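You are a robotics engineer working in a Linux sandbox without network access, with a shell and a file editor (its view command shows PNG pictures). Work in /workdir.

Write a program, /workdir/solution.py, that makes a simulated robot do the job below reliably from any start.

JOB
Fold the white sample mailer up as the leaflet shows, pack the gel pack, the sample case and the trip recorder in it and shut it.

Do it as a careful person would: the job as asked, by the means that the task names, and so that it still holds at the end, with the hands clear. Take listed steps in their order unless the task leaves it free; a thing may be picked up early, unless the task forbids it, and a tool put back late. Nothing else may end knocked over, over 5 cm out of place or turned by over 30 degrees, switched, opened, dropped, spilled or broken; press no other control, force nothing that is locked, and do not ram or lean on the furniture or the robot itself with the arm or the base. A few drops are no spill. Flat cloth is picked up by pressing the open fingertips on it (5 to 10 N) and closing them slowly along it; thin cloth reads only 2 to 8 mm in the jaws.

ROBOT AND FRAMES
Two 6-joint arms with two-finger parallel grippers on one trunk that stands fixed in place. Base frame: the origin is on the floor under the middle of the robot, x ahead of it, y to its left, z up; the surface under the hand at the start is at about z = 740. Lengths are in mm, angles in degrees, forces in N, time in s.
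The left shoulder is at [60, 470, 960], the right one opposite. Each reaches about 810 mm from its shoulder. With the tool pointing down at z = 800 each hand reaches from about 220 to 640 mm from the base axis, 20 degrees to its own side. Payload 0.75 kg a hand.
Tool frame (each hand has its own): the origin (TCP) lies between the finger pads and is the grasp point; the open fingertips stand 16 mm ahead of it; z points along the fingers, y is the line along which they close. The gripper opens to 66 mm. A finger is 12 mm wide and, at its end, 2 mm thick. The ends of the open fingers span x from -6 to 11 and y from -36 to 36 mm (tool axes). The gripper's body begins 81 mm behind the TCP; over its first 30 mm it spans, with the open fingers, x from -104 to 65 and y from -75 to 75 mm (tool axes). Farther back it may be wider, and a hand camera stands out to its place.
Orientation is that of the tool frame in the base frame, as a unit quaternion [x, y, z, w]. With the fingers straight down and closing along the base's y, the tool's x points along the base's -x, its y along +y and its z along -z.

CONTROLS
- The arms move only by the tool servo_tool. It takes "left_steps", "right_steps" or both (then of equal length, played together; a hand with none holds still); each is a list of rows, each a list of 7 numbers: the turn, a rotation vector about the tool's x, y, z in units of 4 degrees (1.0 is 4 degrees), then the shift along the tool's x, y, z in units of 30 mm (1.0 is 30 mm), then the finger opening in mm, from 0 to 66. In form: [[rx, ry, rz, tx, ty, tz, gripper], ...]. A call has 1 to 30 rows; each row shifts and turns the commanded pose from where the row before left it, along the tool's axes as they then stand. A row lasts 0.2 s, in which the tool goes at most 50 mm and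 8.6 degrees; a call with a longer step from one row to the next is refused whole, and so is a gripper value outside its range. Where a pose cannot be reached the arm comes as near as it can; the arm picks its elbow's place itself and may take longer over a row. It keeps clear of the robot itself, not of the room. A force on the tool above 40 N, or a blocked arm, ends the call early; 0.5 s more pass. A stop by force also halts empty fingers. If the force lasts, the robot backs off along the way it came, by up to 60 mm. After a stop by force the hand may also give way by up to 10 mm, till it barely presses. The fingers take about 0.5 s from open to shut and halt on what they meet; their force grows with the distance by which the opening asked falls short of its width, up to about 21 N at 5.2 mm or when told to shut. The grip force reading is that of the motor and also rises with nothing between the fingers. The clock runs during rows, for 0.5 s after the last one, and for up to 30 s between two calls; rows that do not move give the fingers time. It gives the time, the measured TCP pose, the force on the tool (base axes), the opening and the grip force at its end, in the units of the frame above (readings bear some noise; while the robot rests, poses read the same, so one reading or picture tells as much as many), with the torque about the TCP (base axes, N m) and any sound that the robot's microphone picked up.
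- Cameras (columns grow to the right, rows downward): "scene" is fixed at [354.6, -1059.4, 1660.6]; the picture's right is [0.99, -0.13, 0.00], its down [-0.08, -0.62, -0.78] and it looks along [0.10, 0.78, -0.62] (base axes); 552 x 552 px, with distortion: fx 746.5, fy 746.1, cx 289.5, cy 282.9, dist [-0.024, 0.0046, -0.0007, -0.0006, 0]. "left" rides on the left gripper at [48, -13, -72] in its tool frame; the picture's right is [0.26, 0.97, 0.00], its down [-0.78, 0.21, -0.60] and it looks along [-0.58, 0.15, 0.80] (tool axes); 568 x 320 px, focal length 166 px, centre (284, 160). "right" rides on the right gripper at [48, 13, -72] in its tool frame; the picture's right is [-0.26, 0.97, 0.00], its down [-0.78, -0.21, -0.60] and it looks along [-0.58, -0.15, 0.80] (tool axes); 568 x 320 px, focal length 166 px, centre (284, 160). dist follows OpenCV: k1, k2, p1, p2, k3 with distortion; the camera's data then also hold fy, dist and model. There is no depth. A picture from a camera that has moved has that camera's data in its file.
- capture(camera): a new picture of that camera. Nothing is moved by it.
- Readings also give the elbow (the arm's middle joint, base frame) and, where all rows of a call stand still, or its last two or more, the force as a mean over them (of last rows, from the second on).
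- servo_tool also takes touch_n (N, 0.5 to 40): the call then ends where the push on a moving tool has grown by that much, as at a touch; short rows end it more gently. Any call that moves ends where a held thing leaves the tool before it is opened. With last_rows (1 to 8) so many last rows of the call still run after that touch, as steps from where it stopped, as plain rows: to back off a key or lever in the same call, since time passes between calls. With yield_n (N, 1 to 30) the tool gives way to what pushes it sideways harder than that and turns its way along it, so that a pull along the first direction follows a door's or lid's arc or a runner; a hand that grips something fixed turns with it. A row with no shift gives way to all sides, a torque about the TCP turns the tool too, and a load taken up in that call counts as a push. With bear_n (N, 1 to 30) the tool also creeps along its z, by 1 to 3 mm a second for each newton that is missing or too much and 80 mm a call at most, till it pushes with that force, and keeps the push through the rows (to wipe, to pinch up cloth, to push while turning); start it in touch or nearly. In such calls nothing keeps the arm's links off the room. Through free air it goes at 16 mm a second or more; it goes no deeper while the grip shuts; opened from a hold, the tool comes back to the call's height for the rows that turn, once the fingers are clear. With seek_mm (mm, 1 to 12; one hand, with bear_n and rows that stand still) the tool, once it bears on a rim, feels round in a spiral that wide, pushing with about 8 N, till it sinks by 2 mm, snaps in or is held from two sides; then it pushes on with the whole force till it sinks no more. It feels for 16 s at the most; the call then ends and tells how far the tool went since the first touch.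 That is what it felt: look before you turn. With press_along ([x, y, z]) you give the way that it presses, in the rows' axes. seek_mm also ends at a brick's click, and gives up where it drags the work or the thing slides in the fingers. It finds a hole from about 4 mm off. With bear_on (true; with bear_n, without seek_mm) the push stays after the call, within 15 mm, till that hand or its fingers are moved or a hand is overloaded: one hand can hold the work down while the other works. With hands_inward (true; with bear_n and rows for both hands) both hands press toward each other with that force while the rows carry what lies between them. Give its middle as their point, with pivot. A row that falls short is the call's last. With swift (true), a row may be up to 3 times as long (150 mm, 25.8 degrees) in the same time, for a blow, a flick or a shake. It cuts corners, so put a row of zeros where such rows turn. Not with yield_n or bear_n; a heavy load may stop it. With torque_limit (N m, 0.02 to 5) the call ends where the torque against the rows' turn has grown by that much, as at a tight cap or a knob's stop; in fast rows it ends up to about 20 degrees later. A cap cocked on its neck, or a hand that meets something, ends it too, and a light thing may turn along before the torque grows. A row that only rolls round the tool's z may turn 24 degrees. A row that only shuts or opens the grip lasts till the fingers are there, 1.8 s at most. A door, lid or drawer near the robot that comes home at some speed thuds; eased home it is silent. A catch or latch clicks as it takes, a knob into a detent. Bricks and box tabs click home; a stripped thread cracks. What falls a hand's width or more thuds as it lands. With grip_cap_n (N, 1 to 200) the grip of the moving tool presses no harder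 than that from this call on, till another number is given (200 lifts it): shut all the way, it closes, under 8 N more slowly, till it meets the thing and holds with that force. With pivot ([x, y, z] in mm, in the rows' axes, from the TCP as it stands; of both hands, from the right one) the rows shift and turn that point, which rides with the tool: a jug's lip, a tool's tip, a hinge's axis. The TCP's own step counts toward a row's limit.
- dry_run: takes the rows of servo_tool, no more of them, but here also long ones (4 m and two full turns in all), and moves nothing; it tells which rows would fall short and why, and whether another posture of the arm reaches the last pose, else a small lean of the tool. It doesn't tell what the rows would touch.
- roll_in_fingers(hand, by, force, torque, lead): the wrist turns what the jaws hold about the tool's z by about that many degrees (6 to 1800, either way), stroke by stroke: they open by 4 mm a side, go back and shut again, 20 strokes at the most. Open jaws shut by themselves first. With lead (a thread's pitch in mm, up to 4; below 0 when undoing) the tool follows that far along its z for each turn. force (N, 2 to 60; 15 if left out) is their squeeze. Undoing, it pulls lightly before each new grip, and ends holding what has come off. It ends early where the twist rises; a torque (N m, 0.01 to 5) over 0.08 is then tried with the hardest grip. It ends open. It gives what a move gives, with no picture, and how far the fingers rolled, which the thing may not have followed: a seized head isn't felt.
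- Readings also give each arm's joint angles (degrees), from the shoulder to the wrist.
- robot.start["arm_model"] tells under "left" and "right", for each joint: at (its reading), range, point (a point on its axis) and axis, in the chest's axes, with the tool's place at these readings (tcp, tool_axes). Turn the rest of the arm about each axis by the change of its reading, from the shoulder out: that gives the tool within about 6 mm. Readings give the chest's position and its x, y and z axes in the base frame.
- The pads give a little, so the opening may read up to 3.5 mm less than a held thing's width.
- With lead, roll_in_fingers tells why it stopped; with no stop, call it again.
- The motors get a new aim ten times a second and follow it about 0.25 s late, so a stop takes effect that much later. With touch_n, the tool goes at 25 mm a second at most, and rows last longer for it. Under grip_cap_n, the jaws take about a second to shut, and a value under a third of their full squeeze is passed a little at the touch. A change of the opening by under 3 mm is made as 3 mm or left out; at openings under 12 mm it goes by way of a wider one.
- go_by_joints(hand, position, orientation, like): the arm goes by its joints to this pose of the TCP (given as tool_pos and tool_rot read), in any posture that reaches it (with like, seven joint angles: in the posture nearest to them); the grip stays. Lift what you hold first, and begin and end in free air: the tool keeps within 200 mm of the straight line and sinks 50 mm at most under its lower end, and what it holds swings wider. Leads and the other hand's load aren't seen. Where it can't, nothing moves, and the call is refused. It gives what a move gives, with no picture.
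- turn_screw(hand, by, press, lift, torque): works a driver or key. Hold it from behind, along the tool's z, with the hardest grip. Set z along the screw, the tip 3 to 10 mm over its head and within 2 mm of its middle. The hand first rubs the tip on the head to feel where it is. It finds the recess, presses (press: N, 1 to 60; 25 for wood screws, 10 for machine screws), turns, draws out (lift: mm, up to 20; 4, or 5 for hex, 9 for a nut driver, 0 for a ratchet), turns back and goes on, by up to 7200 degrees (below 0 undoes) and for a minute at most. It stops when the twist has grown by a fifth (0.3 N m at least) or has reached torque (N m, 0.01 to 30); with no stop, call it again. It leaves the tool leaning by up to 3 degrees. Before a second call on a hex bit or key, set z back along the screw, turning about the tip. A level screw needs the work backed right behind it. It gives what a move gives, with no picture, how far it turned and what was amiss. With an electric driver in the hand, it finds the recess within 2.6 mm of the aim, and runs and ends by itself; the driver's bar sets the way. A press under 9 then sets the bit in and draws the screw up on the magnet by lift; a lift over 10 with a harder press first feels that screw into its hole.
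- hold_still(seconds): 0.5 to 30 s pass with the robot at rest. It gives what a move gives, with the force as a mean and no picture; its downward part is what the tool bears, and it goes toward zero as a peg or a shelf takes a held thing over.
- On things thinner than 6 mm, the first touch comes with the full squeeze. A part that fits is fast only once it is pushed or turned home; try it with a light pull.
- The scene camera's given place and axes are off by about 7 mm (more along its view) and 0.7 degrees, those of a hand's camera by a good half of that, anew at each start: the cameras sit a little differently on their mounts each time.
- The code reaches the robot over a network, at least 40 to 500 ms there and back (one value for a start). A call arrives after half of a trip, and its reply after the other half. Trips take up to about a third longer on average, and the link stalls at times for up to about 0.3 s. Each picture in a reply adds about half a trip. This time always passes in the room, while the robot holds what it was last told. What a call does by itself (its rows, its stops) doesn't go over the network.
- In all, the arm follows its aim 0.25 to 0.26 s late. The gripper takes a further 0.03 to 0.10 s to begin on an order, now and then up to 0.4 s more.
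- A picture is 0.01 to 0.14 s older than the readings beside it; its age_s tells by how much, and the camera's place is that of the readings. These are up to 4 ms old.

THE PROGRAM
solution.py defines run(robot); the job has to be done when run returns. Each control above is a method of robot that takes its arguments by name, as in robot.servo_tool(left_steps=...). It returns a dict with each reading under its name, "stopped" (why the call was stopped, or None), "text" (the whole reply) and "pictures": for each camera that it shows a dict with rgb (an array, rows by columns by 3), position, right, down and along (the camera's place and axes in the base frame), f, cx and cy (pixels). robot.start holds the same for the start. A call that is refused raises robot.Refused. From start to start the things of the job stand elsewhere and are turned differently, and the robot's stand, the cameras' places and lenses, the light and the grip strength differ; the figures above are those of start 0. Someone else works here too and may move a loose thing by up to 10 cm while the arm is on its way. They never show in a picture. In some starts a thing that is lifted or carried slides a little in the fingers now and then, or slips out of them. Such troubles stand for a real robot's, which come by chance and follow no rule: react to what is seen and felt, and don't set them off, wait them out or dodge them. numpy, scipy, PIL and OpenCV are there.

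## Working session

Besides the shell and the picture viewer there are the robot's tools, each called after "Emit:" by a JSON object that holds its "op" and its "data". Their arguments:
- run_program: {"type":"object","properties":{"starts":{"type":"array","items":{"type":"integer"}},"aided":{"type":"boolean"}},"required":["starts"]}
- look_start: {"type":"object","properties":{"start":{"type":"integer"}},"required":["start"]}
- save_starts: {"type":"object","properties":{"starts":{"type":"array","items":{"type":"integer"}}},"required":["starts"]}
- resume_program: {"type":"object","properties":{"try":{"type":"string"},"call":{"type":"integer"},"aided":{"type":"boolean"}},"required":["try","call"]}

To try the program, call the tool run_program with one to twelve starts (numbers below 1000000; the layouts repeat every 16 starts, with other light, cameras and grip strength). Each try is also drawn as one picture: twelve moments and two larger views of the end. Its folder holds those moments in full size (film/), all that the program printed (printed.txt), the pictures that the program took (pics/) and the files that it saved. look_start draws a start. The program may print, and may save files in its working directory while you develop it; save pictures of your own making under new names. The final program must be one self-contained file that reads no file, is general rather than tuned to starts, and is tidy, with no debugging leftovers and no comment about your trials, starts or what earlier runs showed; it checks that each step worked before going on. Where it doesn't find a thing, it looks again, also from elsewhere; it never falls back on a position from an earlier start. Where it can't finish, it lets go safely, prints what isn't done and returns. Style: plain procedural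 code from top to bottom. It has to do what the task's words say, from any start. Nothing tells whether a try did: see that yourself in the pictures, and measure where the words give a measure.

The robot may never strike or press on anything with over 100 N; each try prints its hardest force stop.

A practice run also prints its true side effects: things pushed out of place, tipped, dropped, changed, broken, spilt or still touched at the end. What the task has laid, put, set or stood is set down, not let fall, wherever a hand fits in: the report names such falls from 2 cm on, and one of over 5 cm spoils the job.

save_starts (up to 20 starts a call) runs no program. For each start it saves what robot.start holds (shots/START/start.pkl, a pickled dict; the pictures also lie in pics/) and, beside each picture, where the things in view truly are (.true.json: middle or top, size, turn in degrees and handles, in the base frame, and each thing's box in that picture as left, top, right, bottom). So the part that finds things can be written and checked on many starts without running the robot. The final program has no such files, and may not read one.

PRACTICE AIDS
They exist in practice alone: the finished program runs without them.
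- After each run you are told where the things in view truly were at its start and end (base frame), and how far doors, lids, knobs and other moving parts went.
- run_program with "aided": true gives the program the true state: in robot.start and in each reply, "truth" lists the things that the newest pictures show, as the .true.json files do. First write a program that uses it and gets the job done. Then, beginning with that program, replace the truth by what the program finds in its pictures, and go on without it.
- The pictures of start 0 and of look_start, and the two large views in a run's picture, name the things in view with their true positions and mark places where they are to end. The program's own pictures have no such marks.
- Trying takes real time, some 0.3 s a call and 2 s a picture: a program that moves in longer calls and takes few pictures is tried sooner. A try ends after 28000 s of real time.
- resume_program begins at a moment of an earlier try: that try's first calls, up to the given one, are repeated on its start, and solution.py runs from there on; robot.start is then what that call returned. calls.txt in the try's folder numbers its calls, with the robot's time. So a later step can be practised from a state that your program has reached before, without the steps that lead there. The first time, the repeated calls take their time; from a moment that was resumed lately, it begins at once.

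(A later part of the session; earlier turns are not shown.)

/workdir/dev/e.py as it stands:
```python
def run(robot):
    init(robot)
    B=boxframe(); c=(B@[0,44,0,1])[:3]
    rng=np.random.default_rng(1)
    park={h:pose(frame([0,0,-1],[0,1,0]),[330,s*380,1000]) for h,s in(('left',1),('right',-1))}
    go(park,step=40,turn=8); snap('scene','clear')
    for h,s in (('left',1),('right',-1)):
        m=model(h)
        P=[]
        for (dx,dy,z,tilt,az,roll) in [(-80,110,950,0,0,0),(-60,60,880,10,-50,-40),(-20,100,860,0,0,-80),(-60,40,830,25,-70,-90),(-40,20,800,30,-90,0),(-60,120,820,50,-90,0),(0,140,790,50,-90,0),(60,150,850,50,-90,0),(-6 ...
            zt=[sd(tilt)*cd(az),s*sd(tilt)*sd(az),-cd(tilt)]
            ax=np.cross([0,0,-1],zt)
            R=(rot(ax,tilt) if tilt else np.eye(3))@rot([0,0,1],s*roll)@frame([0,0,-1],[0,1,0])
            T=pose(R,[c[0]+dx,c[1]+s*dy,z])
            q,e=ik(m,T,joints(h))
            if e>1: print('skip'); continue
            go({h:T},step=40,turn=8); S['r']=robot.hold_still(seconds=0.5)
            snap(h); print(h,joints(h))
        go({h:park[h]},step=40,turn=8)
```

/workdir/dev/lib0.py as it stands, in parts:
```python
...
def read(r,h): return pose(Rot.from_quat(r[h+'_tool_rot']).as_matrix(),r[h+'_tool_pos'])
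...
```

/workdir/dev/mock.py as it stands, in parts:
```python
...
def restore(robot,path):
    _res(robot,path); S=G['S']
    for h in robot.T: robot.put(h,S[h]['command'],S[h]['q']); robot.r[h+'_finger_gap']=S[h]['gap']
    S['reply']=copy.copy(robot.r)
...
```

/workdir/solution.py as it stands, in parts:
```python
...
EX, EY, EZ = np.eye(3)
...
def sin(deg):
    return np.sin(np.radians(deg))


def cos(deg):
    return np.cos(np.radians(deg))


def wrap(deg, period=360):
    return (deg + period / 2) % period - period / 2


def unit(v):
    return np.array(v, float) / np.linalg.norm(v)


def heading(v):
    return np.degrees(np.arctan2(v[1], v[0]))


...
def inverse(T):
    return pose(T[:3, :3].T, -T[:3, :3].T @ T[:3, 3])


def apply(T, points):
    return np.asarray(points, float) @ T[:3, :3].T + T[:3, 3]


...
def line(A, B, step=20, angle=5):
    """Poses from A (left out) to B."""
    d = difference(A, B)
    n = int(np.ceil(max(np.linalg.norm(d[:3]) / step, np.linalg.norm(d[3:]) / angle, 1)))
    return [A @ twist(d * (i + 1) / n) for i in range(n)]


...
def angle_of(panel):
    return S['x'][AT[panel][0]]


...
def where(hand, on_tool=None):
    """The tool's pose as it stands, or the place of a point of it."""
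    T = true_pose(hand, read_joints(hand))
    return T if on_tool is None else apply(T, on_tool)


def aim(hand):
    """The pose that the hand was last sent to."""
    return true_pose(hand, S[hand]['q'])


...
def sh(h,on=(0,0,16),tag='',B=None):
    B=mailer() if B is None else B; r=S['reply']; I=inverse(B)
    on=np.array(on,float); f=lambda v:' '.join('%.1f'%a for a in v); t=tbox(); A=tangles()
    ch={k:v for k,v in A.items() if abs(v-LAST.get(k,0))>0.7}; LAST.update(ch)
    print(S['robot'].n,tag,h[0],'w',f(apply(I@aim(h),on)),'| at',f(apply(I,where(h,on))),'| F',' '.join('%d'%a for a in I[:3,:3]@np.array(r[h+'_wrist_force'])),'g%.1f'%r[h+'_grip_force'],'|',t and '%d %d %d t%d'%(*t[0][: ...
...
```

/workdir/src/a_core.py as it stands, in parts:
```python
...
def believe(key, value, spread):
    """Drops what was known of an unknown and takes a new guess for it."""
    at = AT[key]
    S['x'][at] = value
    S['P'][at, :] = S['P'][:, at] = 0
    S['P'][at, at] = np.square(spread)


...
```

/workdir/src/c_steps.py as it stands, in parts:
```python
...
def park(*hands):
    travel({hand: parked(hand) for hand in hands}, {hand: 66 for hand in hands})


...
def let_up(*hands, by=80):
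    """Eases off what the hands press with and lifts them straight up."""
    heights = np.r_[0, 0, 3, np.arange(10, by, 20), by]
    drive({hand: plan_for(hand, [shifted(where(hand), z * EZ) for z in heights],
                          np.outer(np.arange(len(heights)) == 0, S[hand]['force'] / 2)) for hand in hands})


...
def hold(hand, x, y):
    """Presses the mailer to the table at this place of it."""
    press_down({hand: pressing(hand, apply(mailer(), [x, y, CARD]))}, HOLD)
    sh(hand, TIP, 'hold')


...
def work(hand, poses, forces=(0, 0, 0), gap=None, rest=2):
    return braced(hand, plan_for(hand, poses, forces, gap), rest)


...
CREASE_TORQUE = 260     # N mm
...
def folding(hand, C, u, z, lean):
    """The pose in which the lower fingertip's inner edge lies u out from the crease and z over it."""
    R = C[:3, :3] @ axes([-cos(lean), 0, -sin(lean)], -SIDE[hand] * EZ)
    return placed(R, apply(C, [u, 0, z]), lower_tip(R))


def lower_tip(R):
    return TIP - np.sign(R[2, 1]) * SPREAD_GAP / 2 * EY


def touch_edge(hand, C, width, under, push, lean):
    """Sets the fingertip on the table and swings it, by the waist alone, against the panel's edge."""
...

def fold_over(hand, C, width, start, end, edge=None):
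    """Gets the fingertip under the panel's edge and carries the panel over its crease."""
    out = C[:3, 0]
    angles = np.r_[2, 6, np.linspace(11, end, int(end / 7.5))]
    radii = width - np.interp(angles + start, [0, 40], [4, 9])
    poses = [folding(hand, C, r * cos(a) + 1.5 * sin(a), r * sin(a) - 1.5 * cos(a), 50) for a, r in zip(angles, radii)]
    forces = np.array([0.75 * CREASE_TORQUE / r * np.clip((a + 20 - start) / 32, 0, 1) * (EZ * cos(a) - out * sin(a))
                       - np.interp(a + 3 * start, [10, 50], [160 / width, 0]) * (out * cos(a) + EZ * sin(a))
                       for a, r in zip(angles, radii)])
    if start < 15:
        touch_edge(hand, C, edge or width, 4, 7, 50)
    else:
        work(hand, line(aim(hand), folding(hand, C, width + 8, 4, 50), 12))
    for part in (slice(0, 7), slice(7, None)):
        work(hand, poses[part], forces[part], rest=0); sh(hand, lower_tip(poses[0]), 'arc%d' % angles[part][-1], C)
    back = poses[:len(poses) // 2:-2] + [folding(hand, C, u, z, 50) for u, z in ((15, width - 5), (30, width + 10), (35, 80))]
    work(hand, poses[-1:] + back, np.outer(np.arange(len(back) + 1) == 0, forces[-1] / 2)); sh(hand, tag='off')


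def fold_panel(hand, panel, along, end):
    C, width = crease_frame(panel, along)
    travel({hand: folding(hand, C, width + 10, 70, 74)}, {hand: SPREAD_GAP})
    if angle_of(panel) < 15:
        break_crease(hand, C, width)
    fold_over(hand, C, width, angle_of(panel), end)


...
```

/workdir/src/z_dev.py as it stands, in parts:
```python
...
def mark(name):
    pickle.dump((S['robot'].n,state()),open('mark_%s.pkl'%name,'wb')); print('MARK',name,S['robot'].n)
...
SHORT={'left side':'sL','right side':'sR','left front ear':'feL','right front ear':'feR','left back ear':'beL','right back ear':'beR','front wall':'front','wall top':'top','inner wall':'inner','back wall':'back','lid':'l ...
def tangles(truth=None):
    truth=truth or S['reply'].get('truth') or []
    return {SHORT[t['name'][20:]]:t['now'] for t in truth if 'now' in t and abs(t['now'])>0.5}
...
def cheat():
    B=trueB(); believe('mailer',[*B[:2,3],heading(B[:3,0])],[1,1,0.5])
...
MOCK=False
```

```bash
cd /workdir; cat src/b_vision.py; cat src/z_dev.py; cat src/e.py
```

```text
# ---------------------------------------------------------------- pictures

def take(camera):
    return view_of(camera, S['robot'].capture(camera=camera)['pictures'][camera])


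def view_of(camera, picture):
    """A picture with what is needed to measure in it."""
    view = dict(picture, camera=camera)
    red = picture['rgb'][:, :, 0].astype(np.float32)
    view['light'] = np.log(cv2.GaussianBlur(red, (0, 0), 0.7) + 25)
    dark = (picture['rgb'].mean(2) < 0.25 * np.percentile(picture['rgb'].mean(2), 88)).astype(np.uint8)
    dark = cv2.morphologyEx(dark, cv2.MORPH_OPEN, np.ones((5, 5), np.uint8))
    view['robot'] = cv2.dilate(dark, np.ones((7, 7), np.uint8)).astype(np.float32)
    if camera in HANDS:
        tool = given_pose(picture) @ inverse(S[camera]['mount'])
        view['q'] = backward(camera, tool, read_joints(camera))[0]
    return view


def camera_pose(view, x=None):
    x, camera = S['x'] if x is None else x, view['camera']
    if camera == 'scene':
        return given_pose(view) @ twist(x[AT['scene']])
    return true_pose(camera, view['q'], x) @ S[camera]['mount'] @ twist(x[AT[camera, 'camera']])


def project(view, points):
    """Pixels of points given in the camera's frame."""
    depth = np.maximum(points[..., 2], 1e-3)
    a, b = points[..., 0] / depth, points[..., 1] / depth
    if 'dist' in view:
        k1, k2, p1, p2, k3 = view['dist']
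        r = np.minimum(a * a + b * b, 2)
        a, b = a * k + 2 * p1 * a * b + p2 * (r + 2 * a * a), b * k + p1 * (r + 2 * b * b) + 2 * p2 * a * b
    return np.stack([view['f'] * a + view['cx'], view.get('fy', view['f']) * b + view['cy']], -1)


def sample(image, pixels, outside=None):
    pixels = np.clip(pixels, -9999, 9999).astype(np.float32)
    border = cv2.BORDER_REPLICATE if outside is None else cv2.BORDER_CONSTANT
    return cv2.remap(image, pixels[..., 0], pixels[..., 1], cv2.INTER_LINEAR, borderMode=border,
                     borderValue=outside or 0)


def across(view, points, along, outward):
    """Pixels of edge points, and unit vectors along and outward across the edge there."""
    pixels = project(view, points)
    t = project(view, points + 0.5 * along) - pixels
    t /= np.linalg.norm(t, axis=1, keepdims=True) + 1e-9
    n = t[:, ::-1] * [1, -1]
    n *= np.where(((project(view, points + 0.5 * outward) - pixels) * n).sum(1) < 0, -1, 1)[:, None]
    return pixels, t, n


def steps_across(view, pixels, t, n, offsets):
    """How much the light falls going outward, at each offset across each edge point."""
    spots = pixels[:, None] + offsets[..., None] * n[:, None]
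    fall = 0
    for along in (-1, 0, 1):
        inner, outer = (np.exp(sample(view['light'], spots + along * t[:, None] + s * n[:, None])) for s in (-1, 1))
        fall = fall + (inner - outer) / 3
    return fall / np.exp(sample(view['light'], spots)).max(1, keepdims=True), spots


def best_offsets(score, offsets, reach):
    """The strongest near peak of each row of scores: its offset and its height."""
    peak = np.zeros_like(score, bool)
    peak[:, 1:-1] = (score[:, 1:-1] >= score[:, :-2]) & (score[:, 1:-1] > score[:, 2:])
    merit = np.minimum(score, 0.25) * np.exp(-0.5 * (offsets / (0.8 * reach)) ** 2) + 0.1 * score
    k, i = np.clip(np.argmax(np.where(peak, merit, -1), 1), 1, len(offsets) - 2), np.arange(len(score))
    a, b, c = score[i, k - 1], score[i, k], score[i, k + 1]
    return offsets[k] + 0.25 * np.clip((a - c) / np.minimum(a - 2 * b + c, -1e-6), -1, 1), b * peak[i, k]


def refine(x, keys, misfit, scale, noise):
    """Steps from x toward the estimate that agrees best with the pixel misfits and with what is known."""
    at = np.concatenate([AT[key] for key in keys])
    r = misfit(x)
    J = np.zeros((len(r), len(x)))
    for i in at:
        J[:, i] = (misfit(x + 0.01 * (np.arange(len(x)) == i)) - r) / 0.01
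    known, start = np.linalg.inv(S['P']), x
    for _ in range(4):
        now = r + J @ (x - start)
        weight = 1 / (1 + (now / scale) ** 2) ** 2 / noise ** 2
        P = np.linalg.inv(known + J.T @ (J * weight[:, None]))
        x = x - P @ (J.T @ (weight * now) + known @ (x - S['x']))
    return x, (P + P.T) / 2


# ---------------------------------------------------------------- the fingers in the hand's picture

def finger_edges():
    """Points on the outline of the open fingers' ends, with the way along and the way out."""
    rows = []
    for s in (1, -1):
        rows += [([x, 33 * s, 16], EX, EZ) for x in np.linspace(1, 7, 8)]
        for x, back, out in ((9.1, [0.19, 0.46 * s, -1], EX), (-1.1, [-0.32, 0.08 * s, -1], -EX)):
            rows += [(np.add([x, 33 * s, 16], np.multiply(k, back)), back, out) for k in np.linspace(3, 18, 8)]
    return np.array(rows).transpose(1, 0, 2)


def find_fingers(view):
    """Learns from the open fingers' outline how the camera sits on the hand."""
    hand, at = view['camera'], AT[view['camera'], 'camera']
    points, along, outward = finger_edges()

    def seen_from(x):
        return inverse(S[hand]['mount'] @ twist(x[at]))

    x = S['x'].copy()
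    T = seen_from(x)
    n = across(view, apply(T, points), along @ T[:3, :3].T, outward @ T[:3, :3].T)[2]
    shifts = np.stack(np.meshgrid(np.arange(-14, 15.), np.arange(-14, 15.), np.arange(-24, 25., 2)), -1).reshape(-1, 3)
    pixels = project(view, apply(T, points) - shifts[:, None])
    rise = sample(view['light'], pixels + 1.5 * n) - sample(view['light'], pixels - 1.5 * n)
    x[at[:3]] += shifts[np.argmax(np.minimum(rise, 0.6).sum(1))]
    for reach in (3, 2):
        T = seen_from(x)
        pixels, t, n = across(view, apply(T, points), along @ T[:3, :3].T, outward @ T[:3, :3].T)
        offsets = np.arange(-reach, reach + 0.1, 0.5)
        offset, strength = best_offsets(-steps_across(view, pixels, t, n, offsets[None])[0], offsets, reach)
        found, good = pixels + offset[:, None] * n, strength > 0.15

        def misfit(x):
            return ((project(view, apply(seen_from(x), points)) - found) * n).sum(1)[good]

        x, P = refine(x, [(hand, 'camera')], misfit, 0.4 * reach, 0.8)
    if np.sum(np.abs(misfit(x)) < 0.8) < 0.7 * len(points):
        return False
    S.update(x=x, P=P)
    return True


# ---------------------------------------------------------------- the mailer in a picture

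def inside(points, outline):
    a = np.array(outline, float)
    b = np.roll(a, -1, 0)
    x, y = points[:, :1], points[:, 1:2]
    crossing = (b[:, 0] - a[:, 0]) * (y - a[:, 1]) / (b[:, 1] - a[:, 1] + 1e-12) + a[:, 0]
    return (((a[:, 1] > y) != (b[:, 1] > y)) & (x < crossing)).sum(1) % 2 == 1


def edge_table():
    """Points along the blank's edges: panel, place, way along, way out, and what lies next to it."""
    rows = []
    for index, (name, (parent, _, _, outline)) in enumerate(PANELS.items()):
        for loop in [outline] + ([SLOT, mirrored(SLOT)] if name == 'floor' else []):
            for a, b in zip(np.array(loop, float), np.roll(loop, -1, 0)):
                length = np.linalg.norm(b - a)
                along = (b - a) / length
                out = along[::-1] * [1, -1]
                for s in np.arange(2 + length % 4 / 2, length - 1.9, 4):
                    p = a + s * along
                    near = [[n for n in PANELS if inside((p + d * out)[None], PANELS[n][3])[0]] for d in (1, 3, 5)]
                    crease = loop is outline and near[0]
                    if not crease or near[0] == [parent]:
                        rows.append([index, *p, CARD / 2, *along, 0, *out, 0, bool(crease), any(near)])
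    rows = np.array(rows)
    return {'panel': rows[:, 0].astype(int), 'point': rows[:, 1:4], 'along': rows[:, 4:7], 'out': rows[:, 7:10],
            'crease': rows[:, 10] > 0, 'narrow': rows[:, 11] > 0}


EDGES = edge_table()


def edge_frames(view, x):
    """For each panel, what carries its points on the flat blank into the camera's frame."""
    seen = inverse(camera_pose(view, x)) @ mailer(x)
    return np.array([seen @ T for T in panel_poses(x).values()])


def carried(frames, vectors, shift=1):
    return np.einsum('nij,nj->ni', frames[:, :3, :3], vectors) + shift * frames[:, :3, 3]


def hidden(frames, points, panel):
    """Which points, given in the camera's frame, lie behind another panel."""
    behind = np.zeros(len(points), bool)
    for index, (T, (_, _, _, outline)) in enumerate(zip(frames, PANELS.values())):
        eye, local = inverse(T)[:3, 3], apply(inverse(T), points)
        face = CARD * (eye[2] > CARD / 2)
        share = (face - eye[2]) / (local[:, 2] - eye[2] + 1e-9)
        hit = eye + share[:, None] * (local - eye)
        behind |= (panel != index) & (share > 0) & (np.abs(local[:, 2] - face) > 0.5) & (share < 1) & inside(hit, outline)
    return behind


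def match_edges(view, x, reach):
    """Looks for the mailer's edges within reach pixels of where x puts them."""
    frames = edge_frames(view, x)
    panel, own = EDGES['panel'], frames[EDGES['panel']]
    lying = np.array([T[2, 2] > 0.97 and abs(apply(T, [*PANELS[n][1], 0])[2]) < 4
                      for n, T in panel_poses(x).items()])[panel]
    bent = np.array([False] + [abs(x[AT[n][0]]) > 35 for n in CREASES])[panel]
    facing = np.sign(-(carried(own, EDGES['point']) * own[:, :3, 2]).sum(1))
    local = EDGES['point'] + np.outer(facing, EZ) * CARD / 2
    points, outward = carried(own, local), carried(own, EDGES['out'], 0)
    pixels, t, n = across(view, points, carried(own, EDGES['along'], 0), outward)
    thickness = ((project(view, points - CARD * facing[:, None] * own[:, :3, 2]) - pixels) * n).sum(1)
    offsets = np.arange(-reach - 0.5, reach + 0.6, 0.5)
    fall, spots = steps_across(view, pixels, t, n, offsets[None])
    rim = steps_across(view, pixels, t, n, offsets + np.maximum(thickness, 0)[:, None])[0]
    score = np.where(lying[:, None], fall, (np.abs(fall) + np.abs(rim)) * 0.7)
    score[sample(view['robot'], spots, 1) > 0.3] = 0
    offset, strength = best_offsets(score, offsets, reach)
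    slant = np.abs((points * own[:, :3, 2]).sum(1)) / np.linalg.norm(points, axis=1)
    shown = ((points[:, 2] > 25) & (sample(view['robot'], pixels[None], 1)[0] < 0.3) & (slant > 0.1)
             & (bent | ~EDGES['crease']) & ~hidden(frames, points, panel) & ~(EDGES['narrow'] & (reach > 5)))
    good = shown & (strength > 0.04)
    found = pixels + offset[:, None] * n

    def misfit(x):
        at = project(view, carried(edge_frames(view, x)[panel[good]], local[good]))
        return ((at - found[good]) * n[good]).sum(1) * np.where(lying[good], 1, 0.5)

    return misfit, shown, good, pixels


def track(view, x=None, reaches=(8, 5, 3, 2, 2)):
    """Fits the estimate to the mailer's edges. Returns it with the share of the edges that fit, and their number."""
    x, camera = S['x'].copy() if x is None else x, view['camera']
    keys = ['mailer'] + [n for n in CREASES if S['P'][AT[n][0], AT[n][0]] > 0.05]
    keys += ['scene'] if camera == 'scene' else [(camera, part) for part in ('joints', 'stand', 'camera', 'rest')]
    for reach in reaches:
        misfit, shown, good, pixels = match_edges(view, x, reach)
        if good.sum() < 20:
            return x, S['P'], 0, 0
        x, P = refine(x, keys, misfit, 0.25 * reach, 0.5 * reach)
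    fits = np.sum(np.abs(misfit(x)) < 0.8)
    view['dbg'] = (shown, good, pixels, misfit(x))
    return x, P, fits / shown.sum(), fits


def table_map(view, image, middle, half, step, height=0, outside=None):
    """An image of the view redrawn as seen from above: x grows along the rows' index, y along the columns'."""
    ticks = np.arange(-half, half + 0.1, step)
    grid = np.stack(np.meshgrid(middle[0] + ticks, middle[1] + ticks, [TABLE + height], indexing='ij'), -1)[:, :, 0]
    points = apply(inverse(camera_pose(view)), grid)
    pixels = np.where(points[..., 2:] > 20, project(view, points), -9999)
    return sample(image, pixels, outside), grid


def search(view, middle, far, yaws):
    """Slides the mailer's outline over the table's picture. Returns the best places, best first."""
    step, size = 3, 88
    light, grid = table_map(view, view['light'], middle, (far // step + size) * step, step)
    valid = table_map(view, 1 - view['robot'], middle, (far // step + size) * step, step, outside=0)[0] > 0.9
    eye, poses, found = camera_pose(view)[:3, 3] - [*middle[:2], TABLE], panel_poses(S['x']), []
    ways = np.arange(0, 360, 45)
    rises = []
    for way in ways:
        dx, dy = np.round(2.5 * level(way)[:2]).astype(int)
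        inner, outer = (np.roll(np.where(valid, light, np.nan), (s * dx, s * dy), (0, 1)) for s in (1, -1))
        rises.append(np.nan_to_num(np.clip(inner - outer, -0.15, 0.15) - 0.03))
    rises = cv2.GaussianBlur(np.dstack(rises).astype(np.float32), (0, 0), 0.8)
    span = len(light) - 2 * size
    for yaw in yaws:
        shape = np.zeros((2 * size + 1, 2 * size + 1), np.uint8)
        for name, T in poses.items():
            corners = apply(T, [(*p, CARD) for p in PANELS[name][3]]) @ turn(EZ, yaw).T
            corners = eye + (corners - eye) * eye[2] / np.maximum(eye[2] - corners[:, 2:], 20)
            cv2.fillPoly(shape, [np.round(corners[:, 1::-1] / step + size).astype(np.int32)], 1)
        shape = cv2.morphologyEx(shape, cv2.MORPH_CLOSE, np.ones((3, 3), np.uint8))
        slope = np.gradient(cv2.GaussianBlur(shape.astype(np.float32), (0, 0), 2))
        rim = max(cv2.findContours(shape, cv2.RETR_EXTERNAL, cv2.CHAIN_APPROX_NONE)[0], key=len)[::2, 0]
        score = sum(rises[i:i + span, j:j + span, round(heading([-slope[0][i, j], -slope[1][i, j]]) / 45) % 8]
                    for j, i in rim) / len(rim)
        i, j = np.unravel_index(np.argmax(score), score.shape)
        found.append((score[i, j], *grid[i + size, j + size, :2], yaw))
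    best = []
    for _, *place in sorted(found, reverse=True):
        if all(abs(wrap(place[2] - other[2])) > 15 for other in best):
            best.append(place)
    return best[:3]


def locate(view, far=0, swing=0):
    """Finds the mailer in a view, within far mm and swing degrees of the estimate, and learns from it."""
    if view['camera'] in HANDS:
        believe((view['camera'], 'rest'), 0, SPREAD[AT[view['camera'], 'rest']])
    results, place = [], S['x'][AT['mailer']]
    for start in search(view, place, far, place[2] + np.arange(-swing, swing + 1, 3)) if far else [place]:
        x = S['x'].copy()
        x[AT['mailer']] = start
        results.append(track(view, x, (4, 3, 2, 2) if view['camera'] == 'scene' else (12, 8, 5, 3, 2, 2)))
    x, P, share, fits = max(results, key=lambda result: result[2])
    view['res'] = [(round(r[2], 2), int(r[3])) for r in results]
    if share < 0.5 or fits < 50:
        return False
    S.update(x=x, P=P)
    return True

# ---- dev only
import pickle, time, glob, os
np.set_printoptions(precision=1,suppress=True,linewidth=200)
LOG=[]; LAST={}; REC=[]
class Spy:
    def __init__(s,robot,n=0): s.r=robot; s.n=n; s.start=robot.start; s.Refused=robot.Refused; s.tag=''
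    def __getattr__(s,k):
        f=getattr(s.r,k)
        def g(**kw):
            s.n+=1; r=f(**kw)
            if r.get('stopped'): print(s.n,'STOP',r['stopped'])
            for key in r:
                if 'sound' in key and r[key]: print(s.n,key,r[key])
            if k in('servo_tool','hold_still'): REC.append(dict(n=s.n,cmd={h:S[h]['command'].copy() for h in HANDS},r={a:b for a,b in r.items() if a not in('pictures','text')}))
            if k=='capture':
                c=kw['camera']
                LOG.append(dict(cam=c,tag=s.tag,pic=r['pictures'][c],truth=r.get('truth'),r={a:b for a,b in S['reply'].items() if a not in('pictures','truth')},n=s.n,S=state()))
                s.tag=''
            return r
        return g
def state():
    import copy
    return copy.deepcopy({k:v for k,v in S.items() if k not in('robot','reply')})
def savelog(): pickle.dump(LOG,open('log.pkl','wb')); pickle.dump((REC,state()),open('rec.pkl','wb'))
def snap(c,tag=''):
    S['robot'].tag=tag; return S['robot'].capture(camera=c)['pictures'][c]
def mark(name):
    pickle.dump((S['robot'].n,state()),open('mark_%s.pkl'%name,'wb')); print('MARK',name,S['robot'].n)
def restore(robot,path):
    n,st=pickle.load(open(path,'rb')); S.update(st); S.update(robot=Spy(robot,n),reply=robot.start)
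SHORT={'left side':'sL','right side':'sR','left front ear':'feL','right front ear':'feR','left back ear':'beL','right back ear':'beR','front wall':'front','wall top':'top','inner wall':'inner','back wall':'back','lid':'lid','left lid wing':'wL','right lid wing':'wR','lid flap':'flap'}
def tangles(truth=None):
    truth=truth or S['reply'].get('truth') or []
    return {SHORT[t['name'][20:]]:t['now'] for t in truth if 'now' in t and abs(t['now'])>0.5}
def tbox(truth=None):
    for t in truth or S['reply'].get('truth') or []:
        if t['name']=='white sample mailer': return t['centre'],t['yaw'],t['tilt']
def trueB(truth=None):
    truth=truth or S['reply']['truth']
    T={t['name'][20:]:t for t in truth if t['name'].startswith('white')}
    m=T['']; a=np.radians(m['yaw']); B=pose(turn(EZ,m['yaw']),[*m['centre'][:2],740])
    piv={'back wall':(0,56.6),'front wall':(0,-56.6),'left side':(-91.5,0),'right side':(91.5,0)}
    if abs(T.get('lid',{'now':9})['now'])+abs(T.get('back wall',{'now':9})['now'])<3: piv['lid flap']=(0,202.7); piv['lid']=(0,99.7);piv['left lid wing']=(-87,151.4);piv['right lid wing']=(87,151.4)
    A=[piv[k] for k in piv if k in T]; Bq=[T[k]['pivot'][:2] for k in piv if k in T]
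    if len(A)>1:
        A=np.array(A,float);Bq=np.array(Bq,float); a0=A-A.mean(0); b0=Bq-Bq.mean(0)
        num=(a0[:,0]*b0[:,1]-a0[:,1]*b0[:,0]).sum()+8000*np.sin(a); den=(a0*b0).sum()+8000*np.cos(a); a=np.arctan2(num,den)
        B[:3,:3]=turn(EZ,np.degrees(a)); B[:2,3]=Bq.mean(0)-B[:2,:2]@A.mean(0)
    return B
def sh(h,on=(0,0,16),tag='',B=None):
    B=mailer() if B is None else B; r=S['reply']; I=inverse(B)
    on=np.array(on,float); f=lambda v:' '.join('%.1f'%a for a in v); t=tbox(); A=tangles()
    ch={k:v for k,v in A.items() if abs(v-LAST.get(k,0))>0.7}; LAST.update(ch)
    print(S['robot'].n,tag,h[0],'w',f(apply(I@aim(h),on)),'| at',f(apply(I,where(h,on))),'| F',' '.join('%d'%a for a in I[:3,:3]@np.array(r[h+'_wrist_force'])),'g%.1f'%r[h+'_grip_force'],'|',t and '%d %d %d t%d'%(*t[0][:2],t[1],t[2]),' '.join('%s=%.0f'%kv for kv in ch.items()))
def cheat():
    B=trueB(); believe('mailer',[*B[:2,3],heading(B[:3,0])],[1,1,0.5])
def run(robot):
    try: main(robot)
    except Exception as e:
        import traceback; print('EXC',repr(e),[(f.name,f.lineno) for f in traceback.extract_tb(e.__traceback__)][1:])
    finally: savelog()
MOCK=False
LONG={v:k.replace('lid wing','wing').replace('lid flap','flap') for k,v in SHORT.items()}
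def angs(**kw):
    for k,v in {**({} if MOCK else tangles()),**(kw if MOCK else {})}.items(): believe(LONG[k],v,2)
def main(robot):
    restore(robot,'/workdir/runs/033_start3/mark_flap.pkl')
    roll_front('right')
    park(*HANDS); cheat(); mark('rolled')
    snap('scene')
```

```bash
cd /workdir; cat mk.sh; cat dev/mock.py; ./mk.sh; ls runs | tail -5
```

```text
#!/bin/bash
cd /workdir; cat src/a_core.py src/b_vision.py src/c_steps.py src/z_dev.py src/e.py > solution.py; python3 -c "compile(open('solution.py').read(),'s','exec')"
"""kinematic mock: python3 dev/mock.py [start]; prints hand-hand clearance and lowest body point"""
import sys,pickle,json,copy,os,numpy as np
from scipy.spatial import cKDTree
G={}; exec(open('/workdir/solution.py').read(),G)
k=int(sys.argv[1]) if len(sys.argv)>1 else 1
def box(x,y,z,s=12):
    g=[np.linspace(a,b,int((b-a)/s)+2) for a,b in (x,y,z)]
    return np.stack(np.meshgrid(*g),-1).reshape(-1,3)
def cloud(h,gap):
    sy=-13 if h=='left' else 13
    body=[box((-32,32),(-76,76),(-100,-72)),box((-38,25),(-30,30),(-215,-100)),box((-122,-40),(-24,24),(-138,-104)),box((32,67),(sy-13,sy+13),(-90,-62))]
    f=[]
    for s in(1,-1):
        for z in np.arange(16,-72,-6):
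            t=min((16-z)/56,1)
            for x in np.linspace(-1-24*t,9+21*t,4):
                for y in (8*t,2+25*t): f.append((x,s*(gap/2+y),z))
    return np.vstack(body),np.array(f)
class Mock:
    class Refused(Exception): pass
    def __init__(s):
        s.start=pickle.load(open(f'/workdir/shots/{k}/start.pkl','rb'))
        t=json.load(open(f'/workdir/shots/{k}/pics/000_scene.true.json')); s.start['truth']=t['things'] if isinstance(t,dict) else t
        s.r=copy.deepcopy(s.start); s.T={h:G['pose'](G['Rotation'].from_quat(s.r[h+'_tool_rot']).as_matrix(),s.r[h+'_tool_pos']) for h in('left','right')}; s.n=0
    def put(s,h,T,q=None):
        J=np.array(s.r[h+'_joint angles']); s.T[h]=T
        J[G['JOINTS']],e=G['backward'](h,T,J[G['JOINTS']] if q is None else q)
        s.r[h+'_joint angles']=list(J); s.r[h+'_tool_pos']=list(T[:3,3]); s.r[h+'_tool_rot']=list(G['Rotation'].from_matrix(T[:3,:3]).as_quat())
    def servo_tool(s,**kw):
        n=max(len(kw.get(h+'_steps',[])) for h in s.T); assert n<=30; near=999; low=999; far=0; pitch=99; s.n+=1
        for i in range(n):
            P={}
            for h in s.T:
                rows=kw.get(h+'_steps')
                if rows:
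                    r=np.array(rows[i]); assert np.linalg.norm(r[:3])*4<=8.6 and np.linalg.norm(r[3:6])*30<=50 and 0<=r[6]<=66,r
                    s.put(h,s.T[h]@G['twist'](np.r_[r[3:6]*30,r[:3]*4])); s.r[h+'_finger_gap']=r[6]; pitch=min(pitch,s.r[h+'_joint angles'][5])
        if pitch<12: print('   !! call',G['S']['robot'].n,'pitch %d'%pitch)
        s.r['time_s']+=0.2*n+0.5
        return copy.copy(s.r)
    def hold_still(s,seconds): return copy.copy(s.r)
    def capture(s,camera): return {'pictures':{camera:s.start['pictures'][camera]},'truth':s.start['truth']}
os.makedirs('/tmp/mock',exist_ok=True); os.chdir('/tmp/mock')
_loc=G['locate']; _res=G['restore']
G['locate']=lambda v,far=0,swing=0: _loc(v,far,swing) if far>200 else True
def restore(robot,path):
    _res(robot,path); S=G['S']
    for h in robot.T: robot.put(h,S[h]['command'],S[h]['q']); robot.r[h+'_finger_gap']=S[h]['gap']
    S['reply']=copy.copy(robot.r)
_tb=G['take_bearings']; G['take_bearings']=lambda h:None
G['restore']=restore; G['sh']=lambda *a,**k:None; G['cheat']=lambda:None; G['MOCK']=True
class Any(dict):
    def get(s,k,d=None): return 90
    def __missing__(s,k): return 90
G['tangles']=lambda truth=None:Any()
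_drive=G['drive']
def drive(plans,rest=2,lead=1):
    S=G['S']; near=low=999; far=0; plat=999
    for i in range(max(map(len,plans.values()))):
        P={}
        for h in G['HANDS']:
            q,_,gap=plans[h][min(i,len(plans[h])-1)] if h in plans else (S[h]['q'],0,S[h]['gap'])
            b,f=cloud(h,gap); P[h]=G['apply'](G['true_pose'](h,q),np.vstack([b,f])); low=min(low,P[h][:len(b),2].min()-740); far=max(far,(P[h][:,0]-0.45*(P[h][:,2]-740)).max())
            plat=min(plat,np.maximum(P[h][:,0]-180,P[h][:,2]-850).min())
        near=min(near,cKDTree(P['left']).query(P['right'])[0].min())
    if near<25 or low<25 or far>615 or plat<15: print('   !! call',S['robot'].n+1,sys._getframe(1).f_code.co_name,'hands %d low %d leaflet %d platform %d'%(near,low,far,plat))
    ok=_drive(plans,rest,lead); r=S['reply']
    for h in G['HANDS']:
        T=G['forward'](h,S[h]['q'])[0]; r[h+'_tool_pos']=list(T[:3,3]); r[h+'_tool_rot']=list(G['Rotation'].from_matrix(T[:3,:3]).as_quat())
    return ok
G['drive']=drive
m=Mock(); G['run'](m); print('time',round(m.r['time_s']),'calls',m.n)
031_start3
032_start3
033_start3
034_start3
035_start3
```

Emit:
{"op": "resume_program", "data": {"try": "033_start3", "call": 160, "aided": true}}

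```text
start 3: the program ran to its end; ended at 472 s after 31 calls; force stops 0; side effects: none; picture: runs/036_start3/film.png
truly, at the start (base frame, mm): white sample mailer middle [391.0, -35.0, 741.0], turned -17.0 degrees; gel pack middle [458.0, 293.0, 751.0], turned -65.0 degrees; white sample mailer inside top [391.0, -33.0, 743.0], turned -17.0 degrees; sample case middle [498.0, -301.0, 752.0], turned 46.0 degrees; trip recorder middle [362.0, -284.0, 749.0], turned -139.0 degrees; white sample mailer left back ear middle [305.0, 72.0, 741.0], turned to 0.0 degrees (shut 90.0, open 0.0); white sample mailer inner wall middle [354.0, -157.0, 741.0], turned to 0.0 degrees (shut 90.0, open 0.0); white sample mailer left lid wing middle [337.0, 142.0, 741.0], turned to 0.0 degrees (shut 90.0, open 0.0); white sample mailer wall top middle [361.0, -134.0, 741.0], turned to -0.0 degrees (shut 90.0, open 0.0); white sample mailer back wall middle [413.0, 40.0, 741.0], turned to -0.0 degrees (shut 90.0, open 0.0); white sample mailer front wall middle [368.0, -110.0, 741.0], turned to -0.0 degrees (shut 90.0, open 0.0); white sample mailer lid middle [434.0, 110.0, 741.0], turned to -0.0 degrees (shut 90.0, open 0.0); white sample mailer left side middle [282.0, -2.0, 741.0], turned to 0.0 degrees (shut 90.0, open 0.0); white sample mailer right front ear middle [476.0, -144.0, 741.0], turned to -0.0 degrees (shut 90.0, open 0.0); white sample mailer lid flap middle [454.0, 176.0, 741.0], turned to 0.0 degrees (shut 90.0, open 0.0); white sample mailer left front ear middle [259.0, -79.0, 741.0], turned to -0.0 degrees (shut 90.0, open 0.0)
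truly, at the end (base frame, mm): white sample mailer middle [425.0, -33.0, 741.0], turned 1.0 degrees; gel pack middle [458.0, 293.0, 751.0], turned -65.0 degrees; white sample mailer inside top [425.0, -31.0, 743.0], turned 1.0 degrees; sample case middle [498.0, -301.0, 752.0], turned 46.0 degrees; trip recorder middle [362.0, -284.0, 749.0], turned -139.0 degrees; white sample mailer lid flap middle [421.0, 169.0, 759.0], turned to 91.5 degrees (shut 90.0, open 0.0); white sample mailer wall top middle [427.0, -102.0, 785.0], turned to 55.5 degrees (shut 90.0, open 0.0); white sample mailer inner wall middle [426.0, -86.0, 803.0], turned to 6.6 degrees (shut 90.0, open 0.0); white sample mailer left front ear middle [345.0, -83.0, 774.0], turned to 100.4 degrees (shut 90.0, open 0.0); white sample mailer lid middle [422.0, 118.0, 742.0], turned to -0.0 degrees (shut 90.0, open 0.0); white sample mailer front wall middle [427.0, -97.0, 762.0], turned to 70.5 degrees (shut 90.0, open 0.0); white sample mailer right lid wing middle [508.0, 122.0, 757.0], turned to 93.0 degrees (shut 90.0, open 0.0); white sample mailer left side middle [322.0, -35.0, 760.0], turned to 56.6 degrees (shut 90.0, open 0.0); white sample mailer right front ear middle [507.0, -80.0, 774.0], turned to 100.4 degrees (shut 90.0, open 0.0); white sample mailer left back ear middle [341.0, 24.0, 773.0], turned to 78.2 degrees (shut 90.0, open 0.0); white sample mailer back wall middle [424.0, 45.0, 742.0], turned to 0.0 degrees (shut 90.0, open 0.0)
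truly, parts that move: white sample mailer left back ear turns from 90 (shut) to 0 (open) degrees: 0 at the start, 0 to 78.4 on the way, 78.2 at the end; white sample mailer inner wall turns from 90 (shut) to 0 (open) degrees: 0 at the start, -0.8 to 17.4 on the way, 6.6 at the end; white sample mailer left lid wing turns from 90 (shut) to 0 (open) degrees: 0 at the start, 0 to 77.6 on the way, 77.6 at the end; white sample mailer wall top turns from 90 (shut) to 0 (open) degrees: -0 at the start, -0.2 to 98.8 on the way, 55.5 at the end; white sample mailer back wall turns from 90 (shut) to 0 (open) degrees: -0 at the start, -0.1 to 0.2 on the way, 0 at the end; white sample mailer front wall turns from 90 (shut) to 0 (open) degrees: -0 at the start, -0 to 122.6 on the way, 70.5 at the end; white sample mailer lid turns from 90 (shut) to 0 (open) degrees: -0 at the start, -0 to 0.1 on the way, -0 at the end; white sample mailer left side turns from 90 (shut) to 0 (open) degrees: 0 at the start, 0 to 72.6 on the way, 56.6 at the end
 89.0 0.5 -1.2 | at 90.7 3.3 -0.7 | F 7 1 2 g2.5 | 424 -47 0 t0 
166 lift r w 71.1 0.5 50.8 | at 72.3 3.2 50.2 | F 6 1 -3 g2.6 | 424 -47 0 t0 inner=14 top=15 front=22
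MARK front 167
170 at r w -0.0 -144.5 1.3 | at -1.8 -148.0 0.5 | F -8 -8 4 g18.9 | 424 -47 0 t0 inner=-1 front=3
171 curl 10 8 r w -0.0 -141.5 15.9 | at -1.2 -146.9 9.6 | F 0 -10 -6 g20.0 | 424 -47 0 t0 top=1 front=8
172 curl 16 17 r w -0.0 -132.1 34.6 | at 0.3 -136.0 32.9 | F -2 -14 0 g19.8 | 425 -46 1 t0 inner=17 top=20 front=6
173 curl 20 33 r w -0.0 -118.3 47.6 | at -2.2 -113.2 47.7 | F 4 -3 -3 g19.4 | 425 -46 1 t0 top=40 front=16
174 curl 23 51 r w -0.0 -102.6 55.3 | at -3.5 -98.6 52.9 | F 0 -5 0 g19.6 | 425 -46 1 t0 top=42 front=30
175 curl 29 66 r w -0.0 -95.6 52.3 | at -3.3 -90.3 50.2 | F -4 -7 6 g0.0 | 425 -46 1 t0 inner=12 top=34 front=55
176 curl 40 76 r w -0.0 -87.8 47.2 | at -4.0 -85.0 42.7 | F -6 -7 5 g0.1 | 425 -46 1 t0 top=28 inner=9 front=74 feL=84 feR=84 sR=72 sL=71
177 curl 53 84 r w -0.0 -71.2 44.1 | at -3.7 -67.5 41.9 | F -6 -5 7 g0.7 | 425 -46 1 t0 front=93 feL=101 feR=101
178 curl 73 85 r w -0.0 -52.4 38.3 | at -3.4 -52.2 35.5 | F -9 -9 11 g1.1 | 425 -46 1 t0 top=42 front=106 inner=10 feL=149 feR=151 sR=68 sL=67
179 curl 85 86 r w -0.0 -42.3 31.2 | at -1.0 -43.9 29.1 | F -9 -8 11 g1.5 | 425 -46 1 t0 top=64 front=110 inner=12 feR=159 feL=159 sR=63 sL=63
MARK curled 180
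181 tuck14 44 r w 0.0 -43.7 35.5 | at -1.7 -43.0 29.2 | F 0 0 9 g2.6 | 424 -48 1 t0 top=66 front=118 flap=92 sR=52
182 tuck14 35 r w -0.0 -41.2 42.4 | at -1.5 -40.9 35.3 | F -6 -5 8 g0.5 | 424 -50 1 t0 top=67 front=120 feR=160 feL=160 sR=50
183 tuck29 32 r w -0.0 -41.0 32.5 | at -1.4 -39.9 27.6 | F 1 3 10 g0.3 | 424 -51 1 t0 top=89 front=123 feR=170 feL=170 sR=46 sL=46
184 tuck51 25 r w -0.0 -44.2 23.2 | at -1.7 -39.9 24.6 | F 4 6 16 g9.9 | 424 -56 1 t0 feR=169 feL=169 sR=43 sL=43
185 tuck73 24 r w -0.0 -48.9 17.1 | at -1.5 -41.1 25.2 | F 3 7 10 g22.1 | 424 -56 1 t0 top=93 front=121 inner=10
186 tuck88 23 r w -0.0 -52.6 15.2 | at -1.5 -42.0 25.5 | F 5 7 9 g20.4 | 424 -56 1 t0 top=96 front=120 inner=9 sR=45 sL=45
187 pinch 22 r w -0.0 -52.6 15.2 | at -1.8 -42.7 26.0 | F -9 -6 10 g23.0 | 424 -56 1 t0 top=99 front=119 inner=7 sR=46 sL=46
188 open r w -0.0 -52.6 15.2 | at 0.6 -41.2 32.0 | F -1 0 1 g0.2 | 426 -54 1 t0 top=86 inner=8 front=113 feR=165 feL=165 sR=51 sL=50 wL=78
189 off r w -0.0 -52.6 85.2 | at 0.6 -54.4 76.7 | F 11 11 -1 g0.2 | 426 -44 1 t0 inner=7 top=56 front=72 feR=101 feL=101
MARK rolled 190
```

View /workdir/runs/036_start3/film.png

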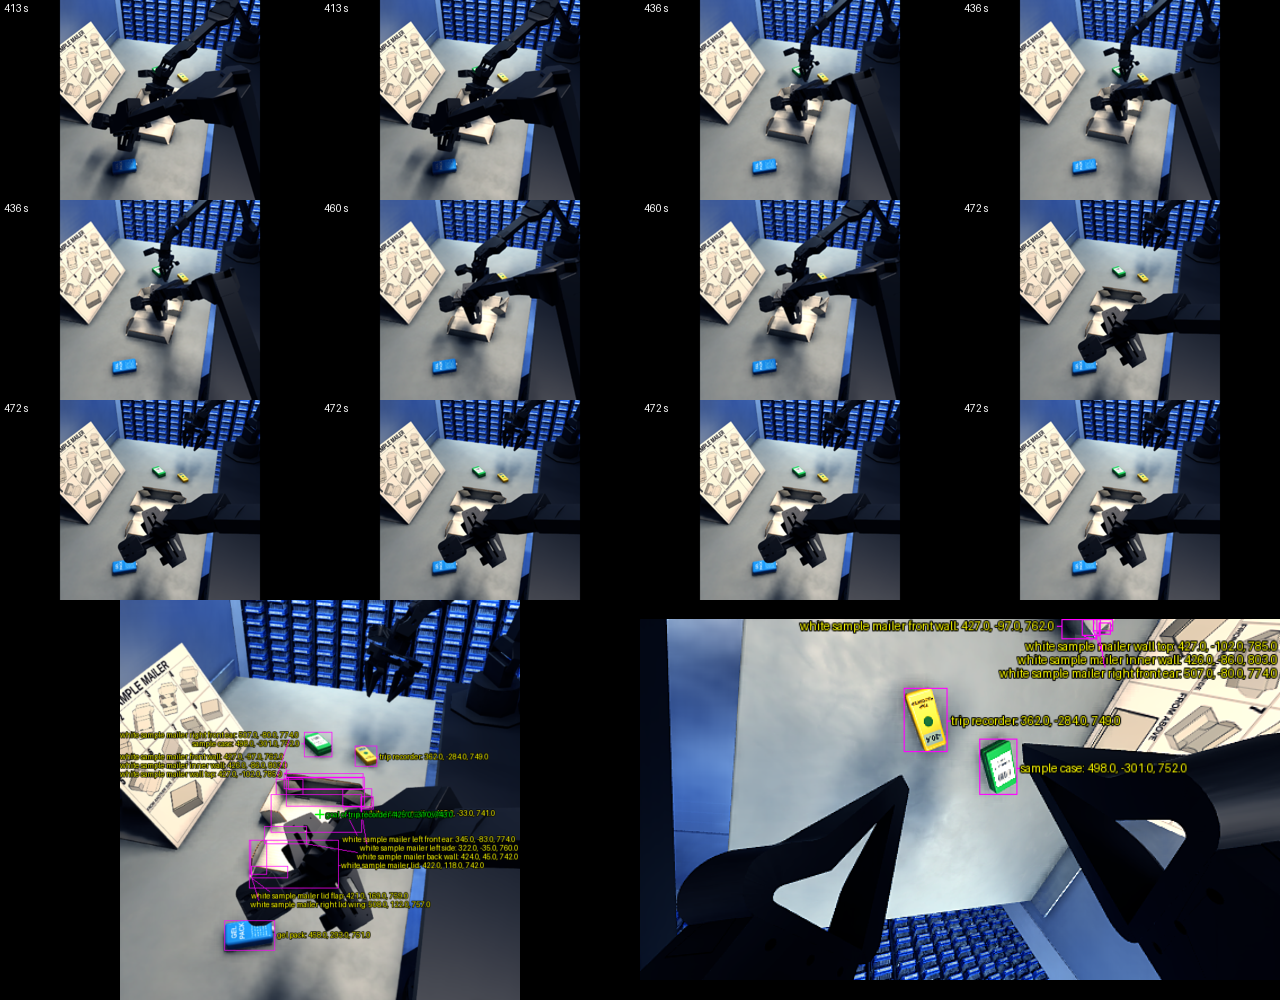

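```bash
cd /workdir; head -12 runs/036_start3/printed.txt; ls runs/036_start3 runs/036_start3/film start0 start0/pics v | head -80
```

```text
   miss left [-1.9  2.7  3.3 -0.6 -0.4 -0.1]
162 hold l w 0.8 28.5 4.0 | at 0.9 29.0 3.4 | F -1 4 20 g18.1 | 424 -47 0 t0 beR=78 beL=78 sR=73 sL=73 feR=79 feL=80 wR=93
165 push r w 89.0 0.5 -1.2 | at 90.7 3.3 -0.7 | F 7 1 2 g2.5 | 424 -47 0 t0 
166 lift r w 71.1 0.5 50.8 | at 72.3 3.2 50.2 | F 6 1 -3 g2.6 | 424 -47 0 t0 inner=14 top=15 front=22
MARK front 167
170 at r w -0.0 -144.5 1.3 | at -1.8 -148.0 0.5 | F -8 -8 4 g18.9 | 424 -47 0 t0 inner=-1 front=3
171 curl 10 8 r w -0.0 -141.5 15.9 | at -1.2 -146.9 9.6 | F 0 -10 -6 g20.0 | 424 -47 0 t0 top=1 front=8
172 curl 16 17 r w -0.0 -132.1 34.6 | at 0.3 -136.0 32.9 | F -2 -14 0 g19.8 | 425 -46 1 t0 inner=17 top=20 front=6
173 curl 20 33 r w -0.0 -118.3 47.6 | at -2.2 -113.2 47.7 | F 4 -3 -3 g19.4 | 425 -46 1 t0 top=40 front=16
174 curl 23 51 r w -0.0 -102.6 55.3 | at -3.5 -98.6 52.9 | F 0 -5 0 g19.6 | 425 -46 1 t0 top=42 front=30
175 curl 29 66 r w -0.0 -95.6 52.3 | at -3.3 -90.3 50.2 | F -4 -7 6 g0.0 | 425 -46 1 t0 inner=12 top=34 front=55
176 curl 40 76 r w -0.0 -87.8 47.2 | at -4.0 -85.0 42.7 | F -6 -7 5 g0.1 | 425 -46 1 t0 top=28 inner=9 front=74 feL=84 feR=84 sR=72 sL=71
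runs/036_start3:
calls.txt
film
film.png
log.pkl
mark_curled.pkl
mark_front.pkl
mark_rolled.pkl
pics
printed.txt
rec.pkl
solution.py

runs/036_start3/film:
00_413s.png
01_413s.png
02_436s.png
03_436s.png
04_436s.png
05_460s.png
06_460s.png
07_472s.png
08_472s.png
09_472s.png
10_472s.png
11_472s.png

start0:
pics

start0/pics:
000_left.json
000_left.png
000_right.json
000_right.png
000_scene.json
000_scene.png

v:
a.png
m0.png
m1.png
m2.png
m3.png
```

```bash
cd /workdir; python3 -c "import mujoco" 2>&1 | tail -1
python3 - <<'E'
import re
p='src/c_steps.py'; s=open(p).read()
old=s[s.index("def fold_over("):s.index("def fold_panel(")]
new='''def fold_over(hand, C, width, start, end, stiff=0):
    """Gets the fingertip under the panel's edge and carries the panel over its crease."""
    out = C[:3, 0]
    angles = np.r_[2, 6, np.linspace(11, end, int(end / 7.5))]
    radii = width - np.interp(angles + start, [0, 40], [4, 9])
    torques = 0.75 * CREASE_TORQUE * np.clip((angles + 20 - start) / 32, 0, 1) + np.interp(angles, [125, 150], [0, stiff])
    poses = [folding(hand, C, r * cos(a) + 1.5 * sin(a), r * sin(a) - 1.5 * cos(a), 50) for a, r in zip(angles, radii)]
    forces = np.array([torque / r * (EZ * cos(a) - out * sin(a))
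                       - np.interp(a + 3 * start, [10, 50], [160 / width, 0]) * (out * cos(a) + EZ * sin(a))
                       for a, r, torque in zip(angles, radii, torques)])
    if start < 15:
        touch_edge(hand, C, width, 4, 7, 50)
    else:
        work(hand, line(aim(hand), folding(hand, C, width + 8, 4, 50), 12))
    for part in (slice(0, 7), slice(7, None)):
        work(hand, poses[part], forces[part], rest=0); sh(hand, lower_tip(poses[0]), 'arc%d' % angles[part][-1], C)
    force = forces[-1]
    for _ in range(5):
        u, _, z = apply(inverse(C), where(hand, lower_tip(poses[0])))
        short = np.radians(wrap(end - heading([u, z]))) * radii[-1] - 2.8
        if short < 0.7 or np.linalg.norm(force) > 24:
            break
        force = force + min(1.5 * short, 5) * unit(force)
        work(hand, poses[-1:], force, rest=0); sh(hand, lower_tip(poses[0]), 'more%.1f' % short, C)
    back = poses[:len(poses) // 2:-2] + [folding(hand, C, u, z, 50) for u, z in ((15, width - 5), (30, width + 10), (35, 80))]
    work(hand, poses[-1:] + back, np.outer(np.arange(len(back) + 1) == 0, force / 2)); sh(hand, tag='off')


'''
s=s.replace(old,new)
s=s.replace("def fold_panel(hand, panel, along, end):","def fold_panel(hand, panel, along, end, stiff=0):").replace("fold_over(hand, C, width, angle_of(panel), end)","fold_over(hand, C, width, angle_of(panel), end, stiff)")
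open(p,'w').write(s)
E
grep -n "def main" -A22 runs/030_start3/solution.py | tail -30;  grep -n "def main" -A22 runs/031_start3/solution.py | tail -30; grep -n "def main" -A26 runs/033_start3/solution.py | tail -30
```

```text
988:def main(robot):
989-    restore(robot,'/workdir/runs/014_start3/mark_A1.pkl')
990-    cheat()
991-    hold('right',35,0)
992-    fold_panel('left','left side',0,260,146); ang('left side')
993-    let_up('right'); park('right'); cheat()
994-    hold('left',-35,0)
995-    fold_panel('right','right side',0,260,146); ang('right side'); cheat()
996-    mark('sides')
997-    if min(angle_of('left side'),angle_of('right side'))<60: return
998-    fold_ear('right','right front ear'); ang('right side')
999-    fold_ear('right','right back ear')
1000-    let_up('left'); park('left'); cheat()
1001-    hold('right',35,0); ang('left side')
1002-    fold_ear('left','left front ear'); ang('left side')
1003-    fold_ear('left','left back ear')
1004-    let_up('right'); park(*HANDS); cheat(); mark('ears')
1005-    snap('scene'); snap('left'); snap('right')
992:def main(robot):
993-    restore(robot,'/workdir/runs/030_start3/mark_sides.pkl')
994-    fold_ear('right','right front ear'); ang('right side')
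995-    fold_ear('right','right back ear')
996-    let_up('left'); park('left'); cheat()
997-    hold('right',35,0); ang('left side')
998-    fold_ear('left','left front ear'); ang('left side')
999-    fold_ear('left','left back ear')
1000-    let_up('right'); park(*HANDS); cheat(); mark('ears')
1001-    snap('scene'); snap('left'); snap('right')
1029:def main(robot):
1030-    restore(robot,'/workdir/runs/031_start3/mark_ears.pkl')
1031-    for e in ('left front ear','left back ear','right front ear','right back ear'): believe(e,79,2)
1032-    angs(); carry_by_side('right','right side',pose(turn(EZ,-90),[360,0,TABLE])); cheat()
1033-    hold('right',45,155)
1034-    fold_panel('left','left wing',160,174); angs(wL=90)
1035-    let_up('right'); park('right'); cheat()
1036-    hold('left',-45,155)
1037-    fold_panel('right','right wing',160,174); angs(wR=90)
1038-    let_up('left'); park('right'); cheat(); mark('wings')
1039-    carry_by_side('left','left side',pose(np.eye(3),[420,-45,TABLE])); print(S['x'][AT['mailer']],tbox())
1040-    park('left'); cheat(); mark('B')
1041-    hold('right',-10,125)
1042-    fold_panel('left','flap',10,174); angs(flap=90)
1043-    let_up('right'); park(*HANDS); cheat(); mark('flap')
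1044-    snap('scene')
```

```bash
cd /workdir; python3 -c "import mujoco; print(mujoco.__version__)"; python3 -m pip list 2>/dev/null | head -60
cat > src/e.py <<'E'
LONG={v:k.replace('lid wing','wing').replace('lid flap','flap') for k,v in SHORT.items()}
def angs(**kw):
    for k,v in {**({} if MOCK else tangles()),**(kw if MOCK else {})}.items(): believe(LONG[k],v,2)
def main(robot):
    restore(robot,'/workdir/runs/014_start3/mark_A1.pkl')
    cheat()
    hold('right',35,0)
    fold_panel('left','left side',0,161,400); angs(sL=86)
    let_up('right'); park('right'); cheat()
    hold('left',-35,0)
    fold_panel('right','right side',0,161,400); angs(sR=86); cheat()
    mark('sides')
E
./mk.sh; python3 dev/mock.py 3
```

```text
3.10.0
MARK sides 60
time 64 calls 26
```

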